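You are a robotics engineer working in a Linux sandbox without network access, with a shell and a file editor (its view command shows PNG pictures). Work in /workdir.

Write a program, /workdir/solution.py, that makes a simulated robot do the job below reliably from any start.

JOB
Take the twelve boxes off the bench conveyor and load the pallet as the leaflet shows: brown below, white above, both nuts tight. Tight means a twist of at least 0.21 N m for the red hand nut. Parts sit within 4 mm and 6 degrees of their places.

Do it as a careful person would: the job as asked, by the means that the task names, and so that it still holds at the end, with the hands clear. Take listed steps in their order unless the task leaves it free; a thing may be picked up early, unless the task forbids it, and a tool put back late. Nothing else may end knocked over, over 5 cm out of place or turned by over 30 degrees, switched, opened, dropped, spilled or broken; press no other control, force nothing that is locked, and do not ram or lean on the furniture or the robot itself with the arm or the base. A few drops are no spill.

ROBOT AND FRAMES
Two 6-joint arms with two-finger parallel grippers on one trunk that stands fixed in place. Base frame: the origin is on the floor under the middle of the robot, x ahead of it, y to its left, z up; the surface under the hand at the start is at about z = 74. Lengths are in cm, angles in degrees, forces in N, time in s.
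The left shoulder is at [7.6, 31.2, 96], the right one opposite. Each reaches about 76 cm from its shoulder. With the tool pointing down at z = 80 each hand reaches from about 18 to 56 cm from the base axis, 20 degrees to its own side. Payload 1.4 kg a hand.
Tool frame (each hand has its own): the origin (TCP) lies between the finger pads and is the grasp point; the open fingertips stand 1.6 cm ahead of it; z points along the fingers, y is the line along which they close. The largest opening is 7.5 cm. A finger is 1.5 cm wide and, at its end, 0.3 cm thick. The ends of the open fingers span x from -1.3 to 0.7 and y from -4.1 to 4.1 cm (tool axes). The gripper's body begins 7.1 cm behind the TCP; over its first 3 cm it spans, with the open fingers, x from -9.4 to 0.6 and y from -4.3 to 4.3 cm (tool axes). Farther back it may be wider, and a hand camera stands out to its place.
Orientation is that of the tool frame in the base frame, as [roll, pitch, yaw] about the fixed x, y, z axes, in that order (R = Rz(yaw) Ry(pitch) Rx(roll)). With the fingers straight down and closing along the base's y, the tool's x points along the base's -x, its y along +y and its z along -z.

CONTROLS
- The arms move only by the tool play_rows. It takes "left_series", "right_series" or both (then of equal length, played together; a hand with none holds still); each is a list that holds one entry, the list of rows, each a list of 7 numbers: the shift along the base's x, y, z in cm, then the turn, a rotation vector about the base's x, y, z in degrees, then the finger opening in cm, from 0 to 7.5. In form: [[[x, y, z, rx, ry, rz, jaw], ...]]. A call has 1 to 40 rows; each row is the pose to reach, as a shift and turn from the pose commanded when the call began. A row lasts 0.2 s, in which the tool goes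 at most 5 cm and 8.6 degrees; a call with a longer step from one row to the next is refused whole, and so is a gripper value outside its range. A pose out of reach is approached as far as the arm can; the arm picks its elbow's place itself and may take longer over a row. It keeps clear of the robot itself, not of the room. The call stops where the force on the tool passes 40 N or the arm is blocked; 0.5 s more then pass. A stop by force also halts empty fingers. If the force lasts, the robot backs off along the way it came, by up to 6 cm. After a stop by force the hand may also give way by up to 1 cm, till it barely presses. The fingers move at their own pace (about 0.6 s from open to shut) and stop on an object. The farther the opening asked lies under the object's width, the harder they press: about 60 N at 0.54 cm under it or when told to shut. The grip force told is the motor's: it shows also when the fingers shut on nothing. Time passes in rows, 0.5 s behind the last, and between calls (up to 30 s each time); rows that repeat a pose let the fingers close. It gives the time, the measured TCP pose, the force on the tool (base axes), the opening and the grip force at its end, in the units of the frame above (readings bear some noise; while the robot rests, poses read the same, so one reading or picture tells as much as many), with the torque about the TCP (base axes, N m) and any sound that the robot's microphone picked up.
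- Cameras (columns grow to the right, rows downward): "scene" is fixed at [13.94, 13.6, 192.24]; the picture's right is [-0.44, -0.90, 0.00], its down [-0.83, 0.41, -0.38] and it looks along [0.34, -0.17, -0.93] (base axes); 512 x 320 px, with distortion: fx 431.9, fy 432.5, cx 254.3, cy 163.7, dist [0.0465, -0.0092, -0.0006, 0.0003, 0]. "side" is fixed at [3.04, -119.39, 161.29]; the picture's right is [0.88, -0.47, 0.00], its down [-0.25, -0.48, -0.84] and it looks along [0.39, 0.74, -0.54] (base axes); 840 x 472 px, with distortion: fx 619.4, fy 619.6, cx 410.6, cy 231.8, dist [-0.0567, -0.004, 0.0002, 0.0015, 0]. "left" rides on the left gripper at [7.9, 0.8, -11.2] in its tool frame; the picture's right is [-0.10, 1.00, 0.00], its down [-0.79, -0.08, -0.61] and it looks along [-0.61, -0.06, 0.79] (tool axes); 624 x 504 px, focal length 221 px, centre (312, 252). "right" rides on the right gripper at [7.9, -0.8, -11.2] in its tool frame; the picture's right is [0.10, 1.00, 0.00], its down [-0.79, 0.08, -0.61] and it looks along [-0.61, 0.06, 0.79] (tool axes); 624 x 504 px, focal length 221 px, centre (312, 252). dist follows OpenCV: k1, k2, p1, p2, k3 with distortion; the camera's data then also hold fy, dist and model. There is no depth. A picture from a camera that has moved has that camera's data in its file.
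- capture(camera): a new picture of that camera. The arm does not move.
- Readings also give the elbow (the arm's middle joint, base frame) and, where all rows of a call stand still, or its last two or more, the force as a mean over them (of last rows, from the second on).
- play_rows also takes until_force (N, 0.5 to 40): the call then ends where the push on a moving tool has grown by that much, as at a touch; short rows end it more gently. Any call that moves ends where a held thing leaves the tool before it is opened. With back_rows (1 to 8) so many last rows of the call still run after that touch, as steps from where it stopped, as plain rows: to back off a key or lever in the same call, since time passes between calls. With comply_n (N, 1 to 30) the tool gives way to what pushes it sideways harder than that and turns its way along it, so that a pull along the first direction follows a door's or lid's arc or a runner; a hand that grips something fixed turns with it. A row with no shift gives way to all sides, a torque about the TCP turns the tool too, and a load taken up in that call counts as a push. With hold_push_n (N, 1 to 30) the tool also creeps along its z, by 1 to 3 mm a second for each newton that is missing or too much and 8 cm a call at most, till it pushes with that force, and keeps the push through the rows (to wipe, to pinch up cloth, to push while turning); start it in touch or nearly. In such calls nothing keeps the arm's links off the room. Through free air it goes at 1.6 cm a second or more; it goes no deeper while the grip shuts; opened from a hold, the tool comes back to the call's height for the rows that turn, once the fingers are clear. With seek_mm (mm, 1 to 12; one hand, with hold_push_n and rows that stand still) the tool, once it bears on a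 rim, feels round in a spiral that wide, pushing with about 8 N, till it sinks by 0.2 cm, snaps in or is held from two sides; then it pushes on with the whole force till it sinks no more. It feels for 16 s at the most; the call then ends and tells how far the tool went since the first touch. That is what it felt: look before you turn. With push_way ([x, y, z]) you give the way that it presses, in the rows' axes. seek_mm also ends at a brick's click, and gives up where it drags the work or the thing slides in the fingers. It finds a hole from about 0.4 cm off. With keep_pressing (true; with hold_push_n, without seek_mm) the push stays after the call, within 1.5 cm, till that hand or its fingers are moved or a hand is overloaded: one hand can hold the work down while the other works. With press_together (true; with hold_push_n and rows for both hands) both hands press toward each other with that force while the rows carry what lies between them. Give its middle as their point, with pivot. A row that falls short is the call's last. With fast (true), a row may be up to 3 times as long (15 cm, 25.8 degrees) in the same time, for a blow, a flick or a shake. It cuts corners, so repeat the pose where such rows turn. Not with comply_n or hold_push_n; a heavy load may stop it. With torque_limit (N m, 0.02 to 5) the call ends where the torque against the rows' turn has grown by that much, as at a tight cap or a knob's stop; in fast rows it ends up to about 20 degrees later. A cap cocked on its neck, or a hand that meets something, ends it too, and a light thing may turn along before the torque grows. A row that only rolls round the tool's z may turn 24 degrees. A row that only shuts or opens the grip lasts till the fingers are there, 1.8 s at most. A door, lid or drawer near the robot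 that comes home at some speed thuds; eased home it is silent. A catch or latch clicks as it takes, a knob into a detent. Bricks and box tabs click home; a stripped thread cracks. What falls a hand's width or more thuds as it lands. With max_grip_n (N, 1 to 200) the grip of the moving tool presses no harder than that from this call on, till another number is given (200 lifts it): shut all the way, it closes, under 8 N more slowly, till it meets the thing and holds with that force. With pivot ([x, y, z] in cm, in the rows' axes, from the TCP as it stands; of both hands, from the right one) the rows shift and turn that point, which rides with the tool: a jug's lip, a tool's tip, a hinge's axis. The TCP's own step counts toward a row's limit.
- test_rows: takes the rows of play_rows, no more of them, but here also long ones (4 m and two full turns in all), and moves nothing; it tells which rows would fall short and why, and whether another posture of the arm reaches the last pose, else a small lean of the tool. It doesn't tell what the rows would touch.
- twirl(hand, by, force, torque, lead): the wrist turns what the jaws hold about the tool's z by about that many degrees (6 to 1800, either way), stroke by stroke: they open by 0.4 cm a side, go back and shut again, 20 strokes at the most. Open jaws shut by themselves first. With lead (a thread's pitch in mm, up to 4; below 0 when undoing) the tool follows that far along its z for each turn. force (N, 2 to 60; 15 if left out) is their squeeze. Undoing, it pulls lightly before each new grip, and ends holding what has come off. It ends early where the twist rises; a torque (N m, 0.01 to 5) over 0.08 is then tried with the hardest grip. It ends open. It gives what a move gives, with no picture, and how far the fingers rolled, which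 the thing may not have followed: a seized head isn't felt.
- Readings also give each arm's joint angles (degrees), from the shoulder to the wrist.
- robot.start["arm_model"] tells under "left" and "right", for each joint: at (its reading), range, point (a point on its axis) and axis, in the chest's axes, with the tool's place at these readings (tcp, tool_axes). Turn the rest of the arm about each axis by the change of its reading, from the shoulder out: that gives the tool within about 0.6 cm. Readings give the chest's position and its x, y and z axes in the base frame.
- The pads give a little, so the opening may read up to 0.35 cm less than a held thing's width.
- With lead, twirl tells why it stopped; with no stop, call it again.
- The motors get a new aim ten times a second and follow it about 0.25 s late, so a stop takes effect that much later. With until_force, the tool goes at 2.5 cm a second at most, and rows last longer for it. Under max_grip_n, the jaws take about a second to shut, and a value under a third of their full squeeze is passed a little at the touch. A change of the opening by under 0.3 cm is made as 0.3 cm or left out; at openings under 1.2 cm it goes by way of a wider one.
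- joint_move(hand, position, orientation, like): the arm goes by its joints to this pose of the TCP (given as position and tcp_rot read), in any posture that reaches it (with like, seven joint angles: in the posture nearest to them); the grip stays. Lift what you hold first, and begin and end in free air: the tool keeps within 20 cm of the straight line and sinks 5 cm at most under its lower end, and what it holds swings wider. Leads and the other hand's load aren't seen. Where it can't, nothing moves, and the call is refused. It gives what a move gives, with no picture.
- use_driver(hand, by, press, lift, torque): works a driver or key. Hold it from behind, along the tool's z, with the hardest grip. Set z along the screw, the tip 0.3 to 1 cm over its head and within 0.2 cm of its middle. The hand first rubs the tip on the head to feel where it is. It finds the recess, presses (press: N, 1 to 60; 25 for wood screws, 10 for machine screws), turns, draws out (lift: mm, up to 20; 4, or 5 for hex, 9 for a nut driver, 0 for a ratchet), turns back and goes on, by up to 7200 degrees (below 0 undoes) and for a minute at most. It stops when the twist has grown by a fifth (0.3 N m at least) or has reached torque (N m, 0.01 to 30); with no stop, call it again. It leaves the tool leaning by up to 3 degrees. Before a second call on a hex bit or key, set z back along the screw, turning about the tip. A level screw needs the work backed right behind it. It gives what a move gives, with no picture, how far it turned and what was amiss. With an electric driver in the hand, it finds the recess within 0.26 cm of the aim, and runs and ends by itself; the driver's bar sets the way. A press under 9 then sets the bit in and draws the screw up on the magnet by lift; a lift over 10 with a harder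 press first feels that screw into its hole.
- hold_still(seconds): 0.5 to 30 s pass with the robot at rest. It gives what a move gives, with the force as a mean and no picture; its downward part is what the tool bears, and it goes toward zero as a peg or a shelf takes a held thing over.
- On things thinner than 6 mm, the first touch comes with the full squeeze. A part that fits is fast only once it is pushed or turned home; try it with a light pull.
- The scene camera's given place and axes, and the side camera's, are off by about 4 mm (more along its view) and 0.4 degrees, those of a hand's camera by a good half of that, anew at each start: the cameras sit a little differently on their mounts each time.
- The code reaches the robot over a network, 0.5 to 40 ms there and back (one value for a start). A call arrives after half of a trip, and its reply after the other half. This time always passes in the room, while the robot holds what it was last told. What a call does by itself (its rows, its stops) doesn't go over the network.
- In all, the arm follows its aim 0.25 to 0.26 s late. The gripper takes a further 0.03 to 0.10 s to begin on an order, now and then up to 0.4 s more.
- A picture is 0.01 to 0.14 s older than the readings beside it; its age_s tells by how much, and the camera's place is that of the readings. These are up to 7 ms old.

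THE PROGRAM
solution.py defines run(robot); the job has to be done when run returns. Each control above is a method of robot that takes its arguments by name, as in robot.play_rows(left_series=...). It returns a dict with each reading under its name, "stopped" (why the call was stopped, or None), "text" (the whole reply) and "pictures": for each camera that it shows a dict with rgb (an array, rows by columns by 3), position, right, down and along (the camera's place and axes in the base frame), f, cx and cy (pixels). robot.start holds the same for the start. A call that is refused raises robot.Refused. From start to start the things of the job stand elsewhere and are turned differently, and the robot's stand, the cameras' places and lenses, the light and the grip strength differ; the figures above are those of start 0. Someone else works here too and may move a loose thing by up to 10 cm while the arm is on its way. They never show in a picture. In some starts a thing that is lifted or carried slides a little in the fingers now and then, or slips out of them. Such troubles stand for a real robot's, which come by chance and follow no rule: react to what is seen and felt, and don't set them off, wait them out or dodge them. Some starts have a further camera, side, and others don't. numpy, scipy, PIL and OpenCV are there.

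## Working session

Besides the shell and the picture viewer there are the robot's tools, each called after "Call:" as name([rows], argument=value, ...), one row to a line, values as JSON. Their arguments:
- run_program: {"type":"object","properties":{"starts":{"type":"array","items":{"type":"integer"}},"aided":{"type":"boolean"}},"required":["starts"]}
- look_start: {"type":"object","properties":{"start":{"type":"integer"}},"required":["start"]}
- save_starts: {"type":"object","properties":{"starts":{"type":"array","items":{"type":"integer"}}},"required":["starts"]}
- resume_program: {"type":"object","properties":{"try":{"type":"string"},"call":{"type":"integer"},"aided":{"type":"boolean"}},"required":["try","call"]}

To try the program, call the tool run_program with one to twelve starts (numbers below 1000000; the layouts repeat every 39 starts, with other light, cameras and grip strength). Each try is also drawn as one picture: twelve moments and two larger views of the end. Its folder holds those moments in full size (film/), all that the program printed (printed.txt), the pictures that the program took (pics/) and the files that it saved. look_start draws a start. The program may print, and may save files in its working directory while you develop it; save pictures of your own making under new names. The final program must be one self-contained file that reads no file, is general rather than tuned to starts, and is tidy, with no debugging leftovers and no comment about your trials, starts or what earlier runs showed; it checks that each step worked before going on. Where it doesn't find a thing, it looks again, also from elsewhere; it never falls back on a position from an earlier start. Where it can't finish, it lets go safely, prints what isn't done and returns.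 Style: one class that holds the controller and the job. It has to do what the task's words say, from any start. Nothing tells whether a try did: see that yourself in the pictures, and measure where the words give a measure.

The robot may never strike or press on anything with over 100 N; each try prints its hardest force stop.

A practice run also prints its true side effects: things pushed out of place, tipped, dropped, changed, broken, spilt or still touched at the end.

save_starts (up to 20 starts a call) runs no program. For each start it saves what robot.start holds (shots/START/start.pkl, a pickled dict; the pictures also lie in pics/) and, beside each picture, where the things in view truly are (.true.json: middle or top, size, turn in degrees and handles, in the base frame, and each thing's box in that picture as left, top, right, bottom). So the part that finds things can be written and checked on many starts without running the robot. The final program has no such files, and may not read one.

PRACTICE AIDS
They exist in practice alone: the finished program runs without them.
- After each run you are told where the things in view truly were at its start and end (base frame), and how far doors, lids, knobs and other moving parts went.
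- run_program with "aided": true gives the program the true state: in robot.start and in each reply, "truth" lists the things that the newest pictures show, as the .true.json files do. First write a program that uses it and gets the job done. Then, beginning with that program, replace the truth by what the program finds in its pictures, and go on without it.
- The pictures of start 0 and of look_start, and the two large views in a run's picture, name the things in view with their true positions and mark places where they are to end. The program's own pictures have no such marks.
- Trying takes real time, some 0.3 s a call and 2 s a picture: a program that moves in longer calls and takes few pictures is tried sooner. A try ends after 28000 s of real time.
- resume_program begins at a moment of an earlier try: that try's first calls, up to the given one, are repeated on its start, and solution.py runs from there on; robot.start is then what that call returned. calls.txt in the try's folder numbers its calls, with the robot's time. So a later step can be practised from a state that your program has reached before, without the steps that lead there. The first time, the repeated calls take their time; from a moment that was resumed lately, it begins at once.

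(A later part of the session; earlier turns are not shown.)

```bash
cd /workdir/src; ls -la; wc -l *.py; cat build.sh; cat p1_geometry.py
```

```text
total 120
drwxr-xr-x 2 agent agent  4096 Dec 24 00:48 .
drwxr-xr-x 8 agent agent  4096 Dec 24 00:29 ..
-rwxr-xr-x 1 agent agent   332 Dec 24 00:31 build.sh
-rw-r--r-- 1 agent agent  1894 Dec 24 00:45 devtail.py
-rw-r--r-- 1 agent agent  7909 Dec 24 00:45 p1_geometry.py
-rw-r--r-- 1 agent agent  8508 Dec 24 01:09 p2_parts.py
-rw-r--r-- 1 agent agent 14804 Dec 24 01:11 p3_vision.py
-rw-r--r-- 1 agent agent 20332 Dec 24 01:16 p4_model.py
-rw-r--r-- 1 agent agent  9223 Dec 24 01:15 p5_move.py
-rw-r--r-- 1 agent agent  9144 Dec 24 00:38 p6_plan.py
-rw-r--r-- 1 agent agent  9111 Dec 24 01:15 p7_hands.py
-rw-r--r-- 1 agent agent  1609 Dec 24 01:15 p9_job.py
-rw-r--r-- 1 agent agent   562 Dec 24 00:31 x1.py
-rw-r--r-- 1 agent agent   130 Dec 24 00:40 x2.py
   30 devtail.py
  173 p1_geometry.py
  150 p2_parts.py
  252 p3_vision.py
  351 p4_model.py
  158 p5_move.py
  143 p6_plan.py
  175 p7_hands.py
   27 p9_job.py
   10 x1.py
    5 x2.py
 1474 total
#!/bin/sh
# build.sh [experiment.py]: dev build; build.sh final: clean build
cd /workdir/src
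if [ "$1" = final ]; then cat p[0-9]*.py | grep -v '# DEV$' > ../solution.py; else cat p[0-9]*.py devtail.py ${1:-x_all.py} > ../solution.py; fi
python -c "import ast;ast.parse(open('/workdir/solution.py').read())" && wc -l ../solution.py
"""Load the coupon pallet: brown boxes, layer plate, white boxes, corner posts, lid and hand nuts.

The program keeps a 3-D model of the bench. Every picture is compared with a drawing of that model,
and a Kalman filter corrects the poses of the parts together with the errors of arms and cameras.
Grips and paths are planned in the model; each step is checked by sight and by where the hand rests.

Lengths are in cm, angles in degrees. A pose is a 4 x 4 matrix; most helpers take stacks of them.
"""
from itertools import product
from types import SimpleNamespace as Record

import cv2
import numpy as np
from numpy.linalg import norm, solve
from scipy.sparse.csgraph import dijkstra
from scipy.spatial.transform import Rotation

# ------------------------------------------------------------------------------------------ poses


def vector(x, y, z):
    return np.stack(np.broadcast_arrays(x, y, z), -1).astype(float)


def pose(R=np.eye(3), p=(0, 0, 0)):
    T = np.zeros(np.broadcast_shapes(np.shape(R)[:-2], np.shape(p)[:-1]) + (4, 4))
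    T[..., :3, :3], T[..., :3, 3], T[..., 3, 3] = R, p, 1
    return T


def shift(x=0, y=0, z=0):
    return pose(p=vector(x, y, z))


def spin(x=0, y=0, z=0):
    v = vector(x, y, z)
    return pose(Rotation.from_rotvec(v.reshape(-1, 3), degrees=True).as_matrix().reshape(*v.shape, 3))


def inverse(T):
    R = np.swapaxes(T[..., :3, :3], -1, -2)
    return pose(R, -(R @ T[..., :3, 3:])[..., 0])


def carry(T, points):
    """Points given in the frame T, in the frame that T is given in."""
    return points @ np.swapaxes(T[..., :3, :3], -1, -2) + T[..., None, :3, 3]


def difference(A, B):
    """Shift and rotation vector that lead from pose A to pose B, in the outer axes."""
    R = B[..., :3, :3] @ np.swapaxes(A[..., :3, :3], -1, -2)
    turn = Rotation.from_matrix(R.reshape(-1, 3, 3)).as_rotvec(degrees=True).reshape(R.shape[:-1])
    return np.concatenate([B[..., :3, 3] - A[..., :3, 3], turn], -1)


def moved(T, step):
    """The pose T after a shift and turn such as difference gives."""
    turn = spin(step[..., 3], step[..., 4], step[..., 5])
    return pose((turn @ T)[..., :3, :3], T[..., :3, 3] + step[..., :3])


def twist_basis(T):
    """Matrix from a small motion of the frame T, in its own axes, to that motion about the origin."""
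    R = T[:3, :3]
    return np.block([[R, np.radians(np.cross(T[:3, 3], R.T).T)], [0 * R, R]])


def heading(v):
    return np.degrees(np.arctan2(v[..., 1], v[..., 0]))


def levelled(T):
    """The pose T, turned so that its most upright axis is plumb."""
    k = np.abs(T[2, :3]).argmax()
    axis = np.cross(T[:3, k] * np.sign(T[2, k]), (0, 0, 1))
    return moved(T, np.r_[0, 0, 0, np.degrees(axis) / np.sinc(np.arcsin(norm(axis)) / np.pi)])


# ------------------------------------------------------------------------------------------- arms

SIDE = {"left": 1, "right": -1}
OTHER = {"left": "right", "right": "left"}
SHOULDER = {hand: np.array([6, 30 * side, 96.0]) for hand, side in SIDE.items()}
SHOULDER_OUT, UPPER_ARM, FOREARM, WRIST_LINK, FOREARM_BEND = 2.0, 26.4, 25.224, 7.4, np.radians(13.761)
WRIST_TO_TCP = np.array([4.4, 0, 16.63])
# Joints: swing, shoulder, elbow, wrist pitch, wrist yaw, roll.
JOINT_MIN = np.array([-120, -60, 26, -86, -84, -115.0])
JOINT_MAX = np.array([120, 115, 165, 86, 84, 115.0])
FRICTION_LAG = np.array([0.18, 0.38, 0.08, 0.22, 0.2, 0.23])
FULL_OPENING = 7.5
CAMERA_PLACE, CAMERA_SLANT = np.array([7.9, 0, -11.2]), 17    # slant: from the fingers to mid-picture
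DOWN = pose(np.diag([-1.0, 1, -1]))


def arm_links(hand, joints):
    """The tool's pose, and the middles of the wrist motors and of stretches of the two long links."""
    swing, shoulder, elbow, pitch, yaw, roll = np.moveaxis(np.radians(joints), -1, 0)[..., None]
    out = np.concatenate([np.cos(swing), np.sin(swing), 0 * swing], -1)
    across = np.cross((0, 0, 1), out)
    upper, fore, link = (np.sin(a) * out + np.cos(a) * (0, 0, 1) for a in
                         (shoulder, shoulder + elbow - FOREARM_BEND, shoulder + elbow + pitch))
    at_elbow = SHOULDER[hand] + SHOULDER_OUT * out + UPPER_ARM * upper
    at_wrist = at_elbow + FOREARM * fore + WRIST_LINK * link
    z, top = np.cos(yaw) * link + np.sin(yaw) * across, np.cross(link, across)
    x = np.sin(roll) * np.cross(top, z) - np.cos(roll) * top
    R = np.stack([x, np.cross(z, x), z], -1)
    middles = [at_wrist + 5.4 * top] + [at_elbow + k * FOREARM * fore for k in (1, 0.8, 0.6, 0.4, 0.2)]
    middles += [at_elbow - k * UPPER_ARM * upper for k in (0, 0.25, 0.5)]
    return pose(R, at_wrist + R @ WRIST_TO_TCP), np.stack(middles, -2)


def forward(hand, joints):
    return arm_links(hand, joints)[0]


def backward(hand, T):
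    """Joint angles for the tool pose T; NaN where it is out of reach."""
    wrist = T[..., :3, 3] - T[..., :3, :3] @ WRIST_TO_TCP - SHOULDER[hand]
    swing = np.arctan2(wrist[..., 1], wrist[..., 0])
    cos, sin = np.cos(swing)[..., None], np.sin(swing)[..., None]
    out, up = cos * T[..., 0, :3] + sin * T[..., 1, :3], T[..., 2, :3]
    across = cos * T[..., 1, :3] - sin * T[..., 0, :3]
    rise = np.arctan2(up[..., 2], out[..., 2])
    top = np.cos(rise)[..., None] * up - np.sin(rise)[..., None] * out
    reach = norm(wrist[..., :2], axis=-1) - SHOULDER_OUT - WRIST_LINK * np.cos(rise)
    height = wrist[..., 2] - WRIST_LINK * np.sin(rise)
    straight = (reach ** 2 + height ** 2 - UPPER_ARM ** 2 - FOREARM ** 2) / (2 * UPPER_ARM * FOREARM)
    bend = np.arccos(np.where(np.abs(straight) < 1, straight, np.nan))
    shoulder = np.arctan2(reach, height) - np.arctan2(FOREARM * np.sin(bend), UPPER_ARM + FOREARM * straight)
    elbow = bend + FOREARM_BEND
    yaw, roll = np.arcsin(across[..., 2].clip(-1, 1)), np.arctan2(top[..., 1], -top[..., 0])
    return np.degrees(np.stack([swing, shoulder, elbow, np.pi / 2 - shoulder - elbow - rise, yaw, roll], -1))


def jacobian(hand, joints):
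    """Shift and turn of the tool, in base axes, per degree of each joint."""
    return difference(forward(hand, joints), forward(hand, joints + 0.01 * np.eye(6))).T / 0.01


def gravity_load(hand, joints):
    """How hard the gripper's weight bears on each joint, as a lever in units of 30 cm."""
    nudged = np.asarray(joints)[..., None, :] + np.vstack([np.zeros(6), np.eye(6)])
    height = forward(hand, nudged)[..., 2, :] @ (-4.4, 0, -13, 1)
    return np.degrees(height[..., 1:] - height[..., :1]) / 30


def strain(joints):
    """Cost of a posture: it grows toward the ends of the joints' ranges and is infinite beyond."""
    room = np.minimum(joints - JOINT_MIN, JOINT_MAX - joints)
    return np.where(room > 0, 4 / (1 + room.clip(0) / 5) ** 2, np.inf).sum(-1)


# Sections of a finger in the tool frame: z, back edge x, thickness. Its front edge is at x = 0.78.
FINGER = ((1.62, -0.5, 0.26), (0.8, -1.1, 0.4), (0, -1.7, 0.5), (-1, -2.7, 0.62), (-2, -3.7, 0.85),
          (-3, -4.9, 1.15), (-4.2, -7, 1.7), (-5.7, -9.4, 2.3))
# Spheres (x, y, z, radius) that fill the gripper's body, its motor, and the camera on its stick.
GRIPPER_BODY = np.array(
    [(x, y, -7.4, 1.3) for x in np.linspace(-8, -0.6, 5) for y in (-3.1, -1, 1, 3.1)]
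    + [(-4.4, 0, z, 3) for z in (-10, -12.5, -15, -17.3)] + [(-8.2, 0, -9.5, 1.7), (8.5, 0, -12, 1.5)]
    + [(x, 0, -12, 0.45) for x in range(-1, 7)])


def gripper_spheres(hand, opening):
    """Spheres in the tool frame that fill the gripper; those far from the tips get a safety margin."""
    fingers = [(x, side * (opening + t) / 2, min(z, 1.5), t / 2) for z, back, t in FINGER for side in (-1, 1)
               for x in np.linspace(back + t / 2, 0.78 - t / 2, int(1.9 + (0.78 - back - t) / max(t, 0.8)))]
    spheres = np.vstack([fingers, GRIPPER_BODY])
    spheres[:, 1] += 0.1 * SIDE[hand] * spheres[:, 0] * (spheres[:, 2] == -12)
    spheres[:, 3] += np.interp(-spheres[:, 2], (0, 4, 7, 12), (0, 0.2, 0.6, 1.4))
    return spheres
```

```bash
cd /workdir/src; cat p2_parts.py
```

```text
# ------------------------------------------------------------------------------------------ parts
# A part's frame lies in the middle of its foot, with x along its length and z up.

BENCH_TOP = 74.0
BOX, POST, NUT = (10, 3.6, 5.4), (1.6, 1.6, 11.3), (3.12, 3.12, 1.6)
SIZE = {"brown": BOX, "white": BOX, "post": POST, "nut": NUT,
        "pallet": (28.4, 16.4, 2.05), "plate": (23.5, 16.05, 0.32), "lid": (28.45, 16.45, 0.33)}
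HANDLE = {"plate": (1.1, 5.5, 3.4), "lid": (7.05, 1.2, 2.6)}
DECK, POCKET_DEPTH, SOCKET_DEPTH, ROD_TOP, BELT = 2.05, 0.57, 1.6, 15.55, 5.0
PLATE_LEVEL, LID_LEVEL = DECK + BOX[2], DECK + POST[2]
POCKETS = [(u, v) for v in (5.61, 0, -5.61) for u in (-6.17, 6.17)]
SOCKETS = [(u, v) for v in (6.61, -6.61) for u in (-12.94, 12.94)]
RODS = [(0, 5.61), (0, -5.61)]
RACK_SLOTS = [(0, v) for v in (7.8, 2.6, -2.6, -7.8)]
# What belongs to the bench, as seen from the post rack that is bolted to it.
FURNITURE = {"bench": (23.6, -6), "conveyor": (14.68, 27.6), "leaflet": (34.6, -16.1)}
BENCH_SIZE, BELT_SIZE = (63, 115), (40, 24.3)

PAINTS = {
    "void": (105, 105, 102), "bench": (148, 119, 88), "pallet": (58, 58, 59), "plate": (78, 148, 105),
    "lid": (71, 107, 175), "post": (235, 195, 55), "nut": (205, 62, 66), "brass": (190, 150, 80),
    "bore": (38, 26, 8), "brown": (164, 133, 99), "brown tape": (140, 98, 56), "white": (202, 200, 200),
    "white tape": (180, 183, 190), "steel": (110, 97, 92), "thread": (290, 285, 280), "belt": (112, 110, 112),
    "alloy": (135, 133, 135), "motor": (55, 58, 80), "card": (170, 168, 160), "hole": (100, 82, 70)}
SHADE = 0.5    # brightness of an upright face, as against a level one
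GLARE = {"nut": 100, "brass": 100}    # how much white a highlight may add to a glossy paint
# Paints that mirror, or often lie in shadow.
ANY_COLOUR = ["void", "brown tape", "white tape", "steel", "thread", "hole", "belt", "bench", "card"]


def rectangle(x, y, a, b, z):
    return vector(x + a / 2 * np.array([-1, 1, 1, -1]), y + b / 2 * np.array([-1, -1, 1, 1]), z)


def circle(x, y, radius, z, corners=12):
    angles = np.arange(corners) * 2 * np.pi / corners
    radius *= 2 / (1 + np.cos(np.pi / corners))
    return vector(x + radius * np.cos(angles), y + radius * np.sin(angles), z)


def loft(lower, upper, paint):
    """Faces (corners, paint) of the solid between two outlines: top, bottom, then the sides."""
    sides = [np.array([lower[i - 1], lower[i], upper[i], upper[i - 1]]) for i in range(len(lower))]
    return [(corners, paint) for corners in [upper, lower[::-1]] + sides]


def block(x, y, a, b, low, high, paint):
    return loft(rectangle(x, y, a, b, low), rectangle(x, y, a, b, high), paint)


def cylinder(x, y, radius, low, high, paint, corners=8):
    return loft(circle(x, y, radius, low, corners), circle(x, y, radius, high, corners), paint)


def fence(x, y, a, b, low, high, wall, chamfer, paint):
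    """Faces of a wall round an a x b opening, chamfered on the inside."""
    outlines = [rectangle(x, y, a + 2 * out, b + 2 * out, z) for out, z in
                ((wall, low), (wall, high), (chamfer, high), (0, high - chamfer), (0, low))]
    return [face for lower, upper in zip(outlines, outlines[1:]) for face in loft(lower, upper, paint)[2:]]


def mesh(faces):
    """Faces packed for drawing. Those of one paint in one plane, or round one cylinder, form a surface."""
    normals = np.array([np.cross(corners, np.roll(corners, -1, 0)).sum(0) for corners, _ in faces])
    normals /= norm(normals, axis=1, keepdims=True)
    offsets = np.array([corners[0] @ n for (corners, _), n in zip(faces, normals)])
    surfaces = {}
    planes = np.c_[normals, offsets].round(2)
    planes[[paint in ("steel", "thread", "nut") for _, paint in faces] & (planes[:, 2] == 0)] = 0
    surface = [surfaces.setdefault((paint, *plane), len(surfaces)) for (_, paint), plane in zip(faces, planes)]
    return Record(points=np.vstack([corners for corners, _ in faces]), normals=normals, offsets=offsets,
                  first=np.cumsum([0] + [len(corners) for corners, _ in faces]), surface=surface,
                  paints=[s[0] for s in surfaces], facing=np.array([s[1:4] for s in surfaces]))


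def body(kind):
    """The main solid of a part, by which it is searched for."""
    if kind == "rack":
        return [face for slot in RACK_SLOTS for face in block(*slot, *POST[:2], 0.5, 0.5 + POST[2], "post")]
    if kind == "nut":
        return cylinder(0, 0, NUT[0] / 2, 0, NUT[2], kind, 16)
    return block(0, 0, *SIZE[kind][:2], 1.5 if kind == "pallet" else 0, SIZE[kind][2], kind)


def build_meshes():
    faces = {kind: body(kind) for kind in SIZE}
    for kind in ("brown", "white"):
        tape = block(0, 0, BOX[0] + 0.02, 1.4, BOX[2] - 2.05, BOX[2] + 0.01, kind + " tape")
        faces[kind] += [tape[0], tape[2], tape[4]]
    for kind in ("pallet", "plate"):
        for pocket in POCKETS:
            faces[kind] += fence(*pocket, 10.33, 3.92, SIZE[kind][2], SIZE[kind][2] + POCKET_DEPTH, 0.38, 0.21, kind)
    for kind, (a, b, top) in HANDLE.items():
        faces[kind] += block(0, 0, a, b, SIZE[kind][2], top, kind)
        faces[kind] += [(circle(*rod, 0.55, SIZE[kind][2] + 0.01), "hole") for rod in RODS]
    for u in (-12.8, 0, 12.8):
        faces["pallet"] += block(u, 0, 2.8, 16.3, 0, 1.5, "pallet")
    for socket in SOCKETS:
        faces["pallet"] += fence(*socket, 1.72, 1.72, DECK, DECK + SOCKET_DEPTH, 0.28, 0.11, "pallet")
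    for rod in RODS:
        faces["pallet"] += cylinder(*rod, 0.38, DECK, ROD_TOP - 2.05, "steel")
        faces["pallet"] += cylinder(*rod, 0.38, ROD_TOP - 2.05, ROD_TOP, "thread")
    faces["nut"] += [(circle(0, 0, 0.6, NUT[2] + 0.01), "brass"), (circle(0, 0, 0.46, NUT[2] + 0.02), "bore")]
    faces["rack"] = block(0, 0, 3.2, 21.6, 0, 0.4, "pallet")
    for slot in RACK_SLOTS:
        faces["rack"] += fence(*slot, 1.7, 1.7, 0.4, 2.12, 0.45, 0.11, "pallet")
    faces["conveyor"] = block(0, 0, 42.4, BELT_SIZE[1], 1, BELT, "belt")
    for solid, paint in zip(SOLIDS["conveyor"][1:], ("alloy", "alloy", "alloy", "steel", "alloy", "motor")):
        faces["conveyor"] += block(*solid, paint)
    faces["bench"] = [(rectangle(0, 0, *BENCH_SIZE, 0), "bench")]
    faces["leaflet"] = [(np.array([(0, 21, 0), (0, -21, 0), (14.8, -21, 26.3), (14.8, 21, 26.3)]), "card")]
    return {kind: mesh(kind_faces) for kind, kind_faces in faces.items()}


# Blocks (x, y, length, width, bottom, top) that the arms keep clear of.
SOLIDS = {kind: [(0, 0, a, b, 0, c)] for kind, (a, b, c) in SIZE.items()}
SOLIDS["pallet"] += [(0, 0, 23.4, 15.9, 0, DECK + POCKET_DEPTH)] + [(*rod, 0.7, 0.7, 0, ROD_TOP) for rod in RODS]
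SOLIDS["pallet"] += [(*socket, 2.28, 2.28, 0, DECK + SOCKET_DEPTH) for socket in SOCKETS]
SOLIDS["plate"] = [(0, 0, *SIZE["plate"][:2], 0, 0.9), (0, 0, *HANDLE["plate"][:2], 0, HANDLE["plate"][2])]
SOLIDS["lid"] += [(0, 0, *HANDLE["lid"][:2], 0, HANDLE["lid"][2])]
SOLIDS["rack"] = [(0, 0, 3.2, 21.6, 0, 0.4), (0, 0, 2.6, 18.2, 0, 2.12)]
SOLIDS["conveyor"] = [(0, 0, 43.4, 27.2, 0, BELT), (0, 12.88, 43.4, 1.44, 0.5, 5.2), (0, -12.88, 43.4, 1.44, 0.5, 5.2),
                      (-20, 0, 0.3, 27.2, BELT, 7.4), (0, 0, 40, 0.3, BELT, 6.44),
                      (25.2, 10.6, 6.6, 6.4, 0, 7), (25, 0, 5, 15, 1, 6)]
SOLIDS["bench"] = [(0, 0, BENCH_SIZE[0], 3 * BENCH_SIZE[1], -20, 0)]
SOLIDS["leaflet"] = [(10 + 1.12 * k, 0, 20, 42, 0, 2 * k + 2) for k in range(13)]
SOLIDS["trunk"] = [(0, 0, 27, 82, 75, 89.5), (0, 0, 24, 24, 0, 170)]
MESHES = build_meshes()


def clearance(points, radii, solids):
    """Smallest gap between spheres (along the last axis but one) and blocks; at most about 6 cm."""
    flat = np.ascontiguousarray(points.reshape(-1, 3).T, np.float32)
    middle, extent = (flat.max(1) + flat.min(1)) / 2, np.ptp(flat, axis=1) / 2
    gap = np.full(flat.shape[1], 10, np.float32)
    for R, p, half in solids:
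        if (np.abs(R @ middle + p[:, 0]) - np.abs(R) @ extent - half[:, 0]).max() < 6:
            out = np.abs(R @ flat + p) - half
            gap = np.minimum(gap, np.sqrt((out.clip(0) ** 2).sum(0)) + np.minimum(out.max(0), 0))
    return (gap.reshape(points.shape[:-1]) - radii).min(-1)


def hull_points(kind, spacing=1.3):
    """A grid of points on the outside of a part's main block."""
    a, b, c = SIZE[kind]
    axes = [np.linspace(-0.5, 0.5, int(length / spacing + 1.7)) for length in (a, b, c)]
    grid = vector(*np.meshgrid(*axes)).reshape(-1, 3)
    return (grid[np.abs(grid).max(1) == 0.5] + (0, 0, 0.5)) * (a, b, c)
```

```bash
cd /workdir/src; cat p3_vision.py
```

```text
# ----------------------------------------------------------------------------------------- vision

# Brightness and two colour differences: edges are compared in these.
OPPONENT = np.array([[0.58, 0.58, 0.58], [1.4, -1.4, 0], [0.8, 0.8, -1.6]], np.float32).T


def likeness(rgb, colour, glare=0):
    """From 0 to 1: how well pixels pass for a colour, lit or shaded, pale or strong."""
    rgb = rgb - (rgb.min(-1) - np.min(colour, -1)).clip(0, glare)[..., None]
    light, due = (np.sum(c, axis=-1, keepdims=True) + 60 for c in (rgb, colour))
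    tint = (np.asarray(colour) + 20) / due - 1 / 3
    off, strength = (rgb + 20) / light - 1 / 3 - tint, norm(tint, axis=-1)
    along = (off * tint).sum(-1) / (strength + 1e-6)
    hue = ((off ** 2).sum(-1) - along ** 2) / (0.04 + 0.08 * strength) ** 2
    return np.exp(-hue - (along / (0.04 + 0.36 * strength)) ** 4 - (np.log(light / due)[..., 0] / 0.6) ** 4)


def neutralized(rgb):
    """The picture without its colour cast."""
    pixels, gain = rgb[::3, ::3].reshape(-1, 3).astype(float), np.ones(3)
    for width in (0.3, 0.2, 0.12):
        grey = pixels[(np.ptp(pixels * gain, axis=1) < width * pixels.max(1)) & (np.abs(pixels.max(1) - 150) < 90)]
        if len(grey) > 200:
            gain = np.median(grey.mean(1, keepdims=True) / grey, axis=0)
    return (rgb * gain).astype(np.float32)


def project(view, points):
    seen = carry(inverse(view.eye), points)
    return seen[..., :2] / seen[..., 2:].clip(0.5) * view.focal + view.centre


def sample(image, pixels):
    return cv2.remap(image, pixels.astype(np.float32), None, cv2.INTER_LINEAR, borderMode=cv2.BORDER_REPLICATE)


def in_front(corners):
    """The part of a polygon that lies more than 1 cm ahead of the camera."""
    kept = []
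    for a, b in zip(corners, np.roll(corners, -1, 0)):
        if a[2] >= 1:
            kept.append(a)
        if (a[2] >= 1) != (b[2] >= 1):
            kept.append(a + (b - a) * (1 - a[2]) / (b[2] - a[2]))
    return np.array(kept)


def render(view, items):
    """Draw (mesh, pose) items at twice the picture's resolution, as surface numbers and inverse depths."""
    rows, columns = 2 * np.array(view.rgb.shape[:2])
    focal, centre = (2 * view.focal).astype(np.float32), (2 * view.centre + 0.5).astype(np.float32)
    ids, near = np.zeros((rows, columns), np.int16), np.zeros((rows, columns), np.float32)
    paints, owner, upward, edges = ["void"], [-1], [1.0], [np.zeros((0, 7))]
    for number, (shape, T) in enumerate(items):
        T_seen, base = inverse(view.eye) @ T, len(paints)
        points, normals = carry(T_seen, shape.points), shape.normals @ T_seen[:3, :3].T
        offsets = shape.offsets + normals @ T_seen[:3, 3]
        paints += shape.paints
        owner += [number] * len(shape.paints)
        upward += list(shape.facing @ T[2, :3])
        ahead = np.maximum.reduceat(points[:, 2], shape.first[:-1]) > 1
        for face in np.flatnonzero((offsets < -1e-3) & ahead):
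            corners = points[shape.first[face]:shape.first[face + 1]]
            if corners[:, 2].min() < 1:
                corners = in_front(corners)
            uv = corners[:, :2] / corners[:, 2:] * focal + centre
            left, top = np.maximum(np.ceil(uv.min(0)), 0).astype(int)
            right, bottom = np.minimum(np.ceil(uv.max(0)), (columns, rows)).astype(int)
            if left >= right or top >= bottom:
                continue
            following = np.arange(1, len(uv) + 1) % len(uv)
            run, drop = (uv[following] - uv).T
            x, y = np.arange(left, right, dtype=np.float32), np.arange(top, bottom, dtype=np.float32)[:, None]
            crossing = (uv[:, 0] + (y - uv[:, 1]) * run / np.where(drop == 0, 1, drop)).astype(np.float32)
            a, b, c = (normals[face] / offsets[face]).astype(np.float32)
            nearness = (x - centre[0]) * a / focal[0] + ((y - centre[1]) * b / focal[1] + c)
            window = np.s_[top:bottom, left:right]
            shown = (x >= crossing[:, drop > 0].max(1)[:, None]) & (x < crossing[:, drop < 0].min(1)[:, None])
            shown &= nearness > near[window]
            np.copyto(near[window], nearness, where=shown)
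            ids[window][shown] = base + shape.surface[face]
            edges.append(np.column_stack([corners, corners[following], [base + shape.surface[face]] * len(uv)]))
    shaded = np.array([PAINTS[p] for p in paints]) * (SHADE + (1 - SHADE) * np.clip(upward, 0, 1))[:, None]
    return Record(ids=ids, near=near, paints=paints, colours=shaded, owner=np.array(owner), edges=np.vstack(edges))


def edge_points(view, drawing, spacing=4):
    """Points along the visible edges of a drawing: pixel, outward normal, place in space and owner."""
    def at(layer, pixels):
        index = np.rint(2 * pixels + 0.5).astype(int).clip(0, np.array(layer.shape[::-1]) - 1)
        return layer[index[:, 1], index[:, 0]]

    edges = drawing.edges
    start, end = (edges[:, k:k + 2] / edges[:, k + 2:k + 3] * view.focal + view.centre for k in (0, 3))
    length = norm(end - start, axis=1)
    count = np.where(length > 1, np.clip(length // spacing, 1, 600), 0).astype(int)
    i = np.repeat(np.arange(len(edges)), count)
    t = (np.arange(len(i)) - np.repeat(np.cumsum(count) - count, count) + 0.5) / count[i]
    uv = start[i] + (end - start)[i] * t[:, None]
    nearness = (1 - t) / edges[i, 2] + t / edges[i, 5]
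    normal = (end - start)[i, ::-1] * (-1, 1) / length[i, None]
    inner, outer = edges[i, 6].astype(int), at(drawing.ids, uv + 0.5 * normal)
    k = np.flatnonzero((at(drawing.ids, uv - 0.5 * normal) == inner) & (outer != inner)
                       & (at(drawing.near, uv + 0.5 * normal) < 1.02 * nearness) & at(view.clear, uv / 2 - 0.25))
    cells = np.c_[uv[k] // (0.75 * spacing), np.minimum(inner, outer)[k], np.maximum(inner, outer)[k]]
    k = k[np.unique(cells, axis=0, return_index=True)[1]]
    seen = np.c_[(uv[k] - view.centre) / view.focal, np.ones(len(k))] / nearness[k, None]
    # Shifts count in pixels, or in coarser steps so near the camera that the model's own faults would show.
    coarse = (view.focal[0] * 0.065 * nearness[k, None]).clip(1)
    # Steps that each point moves along its normal, per unit of a motion about the origin.
    pull = normal[k] * view.focal / seen[:, 2:] / coarse
    pull = np.c_[pull, -(pull * seen[:, :2]).sum(1) / seen[:, 2]] @ view.eye[:3, :3].T
    slope = np.c_[pull, np.radians(np.cross(carry(view.eye, seen), pull))]
    return Record(uv=uv[k], normal=normal[k], coarse=coarse, span=np.minimum(length[i[k]], spacing),
                  slope=slope, owner=drawing.owner[inner[k]], beyond=drawing.owner[outer[k]])


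def paint(view, drawing, patch):
    """The drawing as a picture. Each patch of a surface takes the colour seen there, if that is like its own."""
    def mean_colours(labels, presumed):
        labels = labels[::2, ::2][pure]
        area = np.bincount(labels, minlength=len(presumed))
        total = np.stack([np.bincount(labels, channel, len(presumed)) for channel in pixels.T], 1)
        return (total + 4 * presumed) / (area[:, None] + 4), area

    kernel = np.ones((3, 3), np.uint8)
    pure = (cv2.erode(drawing.ids, kernel) == cv2.dilate(drawing.ids, kernel))[::2, ::2] & view.clear
    pixels = view.rgb[pure]
    seen, area = mean_colours(drawing.ids, drawing.colours)
    plain = ~np.isin(drawing.paints, ANY_COLOUR)
    drawing.area = area * plain
    drawing.likeness = likeness(seen, drawing.colours, [GLARE.get(p, 0) for p in drawing.paints])
    trust = np.where(plain, (2 * drawing.likeness).clip(0, 1), 1)[:, None]
    rows, columns = (np.arange(n, dtype=np.int32) // (2 * patch) for n in drawing.ids.shape)
    labels = (rows[:, None] * (columns[-1] + 1) + columns) * len(seen) + drawing.ids
    used = np.bincount(labels.ravel()) > 0
    labels, surface = np.take(np.cumsum(used) - 1, labels), np.flatnonzero(used) % len(seen)
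    colours = trust[surface] * mean_colours(labels, seen[surface])[0] + ((1 - trust) * drawing.colours)[surface]
    picture = np.take(colours.astype(np.float32), labels, 0)
    return cv2.GaussianBlur(cv2.resize(picture, None, fx=0.5, fy=0.5, interpolation=cv2.INTER_AREA), (0, 0), 0.6)


def match_edges(view, drawn, edges, reach):
    """For each edge point, the four best shifts along its normal to a like edge in the picture."""
    def steps(image, half):
        line = edges.uv[:, None] + np.arange(-half - 0.5, half + 1)[:, None] * (edges.normal * edges.coarse)[:, None]
        along = (edges.normal[:, ::-1] * (1, -1) * edges.span[:, None] / 3)[:, None]
        return np.diff(sum(sample(image, line + k * along) for k in (-1, 0, 1)) / 3, axis=1) @ OPPONENT

    taper = np.array([0.35, 0.85, 1, 0.85, 0.35], np.float32)
    wanted = steps(drawn, 2)
    found = np.lib.stride_tricks.sliding_window_view(steps(view.rgb, reach + 3), 5, axis=1)
    contrast = np.sqrt(np.einsum("nkc,k->n", wanted ** 2, taper))[:, None] + 1e-3
    response = np.einsum("ndck,nkc->nd", found, wanted * taper[:, None]) / contrast
    quality = response / np.sqrt(np.einsum("ndck,k->nd", found ** 2, taper) + 9 + (0.3 * contrast) ** 2)
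    before, peak, after = response[:, :-2], response[:, 1:-1], response[:, 2:]
    quality = quality[:, 1:-1] * np.minimum(1, (3 * contrast + 5) / peak.clip(1)) ** 0.5
    quality *= (peak > before) & (peak >= after) & (contrast > 3)
    fraction = ((before - after) / (2 * np.minimum(before - 2 * peak + after, -1e-6))).clip(-0.5, 0.5)
    best = np.argsort(-quality, axis=1)[:, :4]
    edges.contrast = contrast[:, 0]
    edges.shifts = np.take_along_axis(np.arange(-reach, reach + 1) + fraction, best, 1)
    edges.merit = ((np.take_along_axis(quality, best, 1) - 0.45) / 0.45).clip(0, 1) ** 2


def fit_motion(slope, shifts, merit, mean, covariance, reach, random):
    """The motion of one part that best explains its edge matches, given a prior.

    Returns the evidence as an information matrix and vector, and how well each edge point agrees.
    """
    def votes(motions, blur):
        return merit * np.exp(-0.5 * ((shifts - (motions @ slope.T)[..., None]) / blur).astype(np.float32) ** 2)

    root, motion = np.linalg.cholesky(covariance), mean
    if norm(slope @ root) > 0.8 * len(slope) ** 0.5 and reach > 3:
        # Random search, in steps that move the edges by a few pixels at most.
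        _, gain, axes = np.linalg.svd(slope @ root / len(slope) ** 0.5, full_matrices=False)
        trials = np.array([np.zeros(6), -solve(root, mean)])
        for stride, blur in ((reach / 2.5, 2), (reach / 6, 1.4), (reach / 12, 1)):
            strides = random.normal(size=(160, 6)) * np.minimum(stride / reach * 3, stride / (gain + 1e-9))
            trials = np.vstack([trials, trials[np.arange(160) % len(trials)] + strides @ axes])
            support = votes(mean + trials @ root.T, blur).max(2).sum(1)
            trials = trials[np.argsort((trials ** 2).sum(1) / 2 - support)[:8]]
        motion = mean + root @ trials[0]
    for blur in (1.5, 1.5, 1, 1, 0.7, 0.7):
        vote = votes(motion, blur)
        agreement = vote.sum(1) / (vote.sum(1) + 0.25)
        weighted = slope.T * agreement / 0.8 ** 2
        matrix, evidence = weighted @ slope, weighted @ ((vote * shifts).sum(1) / (vote.sum(1) + 1e-9))
        motion = mean + covariance @ solve(np.eye(6) + matrix @ covariance, evidence - matrix @ mean)
    return matrix, evidence, agreement


def weakest_agreement(agreement, normals):
    """Mean agreement of a part's edges across the direction in which they agree least."""
    agreeing, all_edges = normals.T * agreement @ normals + 0.5 * np.eye(2), normals.T @ normals + np.eye(2)
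    return np.linalg.eigvals(solve(all_edges, agreeing)).real.min()


def gradients(image, blur=1.0):
    """Colour gradients along x and y, scaled so that all clear edges count alike."""
    smooth = cv2.GaussianBlur(image, (0, 0), blur) @ OPPONENT
    slopes = np.dstack([cv2.Sobel(smooth, -1, 1, 0, scale=1 / 8), cv2.Sobel(smooth, -1, 0, 1, scale=1 / 8)])
    return slopes / np.sqrt((slopes ** 2).sum(2, keepdims=True) + 36)


def align_pictures(view, drawn, edges, reach):
    """Shift of each edge point under the roll and shift that best lay the drawing over the picture."""
    def halved(image):
        return cv2.resize(image.astype(np.float32), None, fx=0.5, fy=0.5, interpolation=cv2.INTER_AREA)

    mask = np.zeros(view.clear.shape, np.uint8)
    mask[tuple(np.rint(edges.uv).astype(int).T[::-1])] = 1
    layers = np.dstack([halved(drawn), halved(cv2.dilate(mask, np.ones((9, 9))))])
    pad = reach // 2
    seen = np.pad(gradients(halved(view.rgb)) * halved(view.clear)[..., None], ((pad, pad), (pad, pad), (0, 0)))
    results = []
    for roll in range(-8, 9, 2):
        turned = cv2.warpAffine(layers, cv2.getRotationMatrix2D(tuple(view.centre / 2), roll, 1),
                                layers.shape[1::-1], borderMode=cv2.BORDER_REPLICATE)
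        wanted = gradients(turned[..., :3]) * turned[..., 3:]
        score = sum(cv2.matchTemplate(seen[..., k:k + 3].copy(), wanted[..., k:k + 3].copy(), cv2.TM_CCORR)
                    for k in (0, 3))
        _, best, _, place = cv2.minMaxLoc(score)
        results.append((best, roll, place))
    _, roll, place = max(results)
    warp = cv2.getRotationMatrix2D(tuple(view.centre), roll, 1)
    target = edges.uv @ warp[:, :2].T + warp[:, 2] + 2 * (np.array(place) - pad)
    return ((target - edges.uv) * edges.normal / edges.coarse).sum(1)


def resemblance(view, faces, poses, colour_maps, slopes_x, slopes_y):
    """From 0 to 1 for each pose: how well a solid there fits the picture, by colour and by edges.

    colour_maps tells how like the solid each pixel is, in light and in shade.
    """
    shape, eye = mesh(faces), carry(inverse(poses), view.eye[None, :3, 3])[:, 0]
    colour = area = edge = outline = 1e-6
    for (corners, _), normal, offset in zip(faces, shape.normals, shape.offsets):
        pixels, facing = project(view, carry(poses, corners)).astype(np.float32), eye @ normal > offset
        middle, run = pixels.mean(1, keepdims=True), np.roll(pixels, -1, 1) - pixels
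        size = facing * np.abs((pixels[..., 0] * run[..., 1] - pixels[..., 1] * run[..., 0]).sum(1))
        lit, shaded = sum(sample(colour_maps, middle + k * (pixels - middle)).mean(1) for k in (0.55, 0.8)).T / 2
        colour = colour + size * np.where(poses[:, 2, :3] @ normal > 0.5, lit, shaded)
        for t in (0.15, 0.5, 0.85):
            across = (sample(slopes_x, pixels + t * run) * run[..., 1:]
                      - sample(slopes_y, pixels + t * run) * run[..., :1])
            edge = edge + facing * norm(across, axis=2).sum(1) / 3
        area, outline = area + size, outline + facing * norm(run, axis=2).sum(1)
    return colour / (area + 1) * edge / (outline + 1)
```

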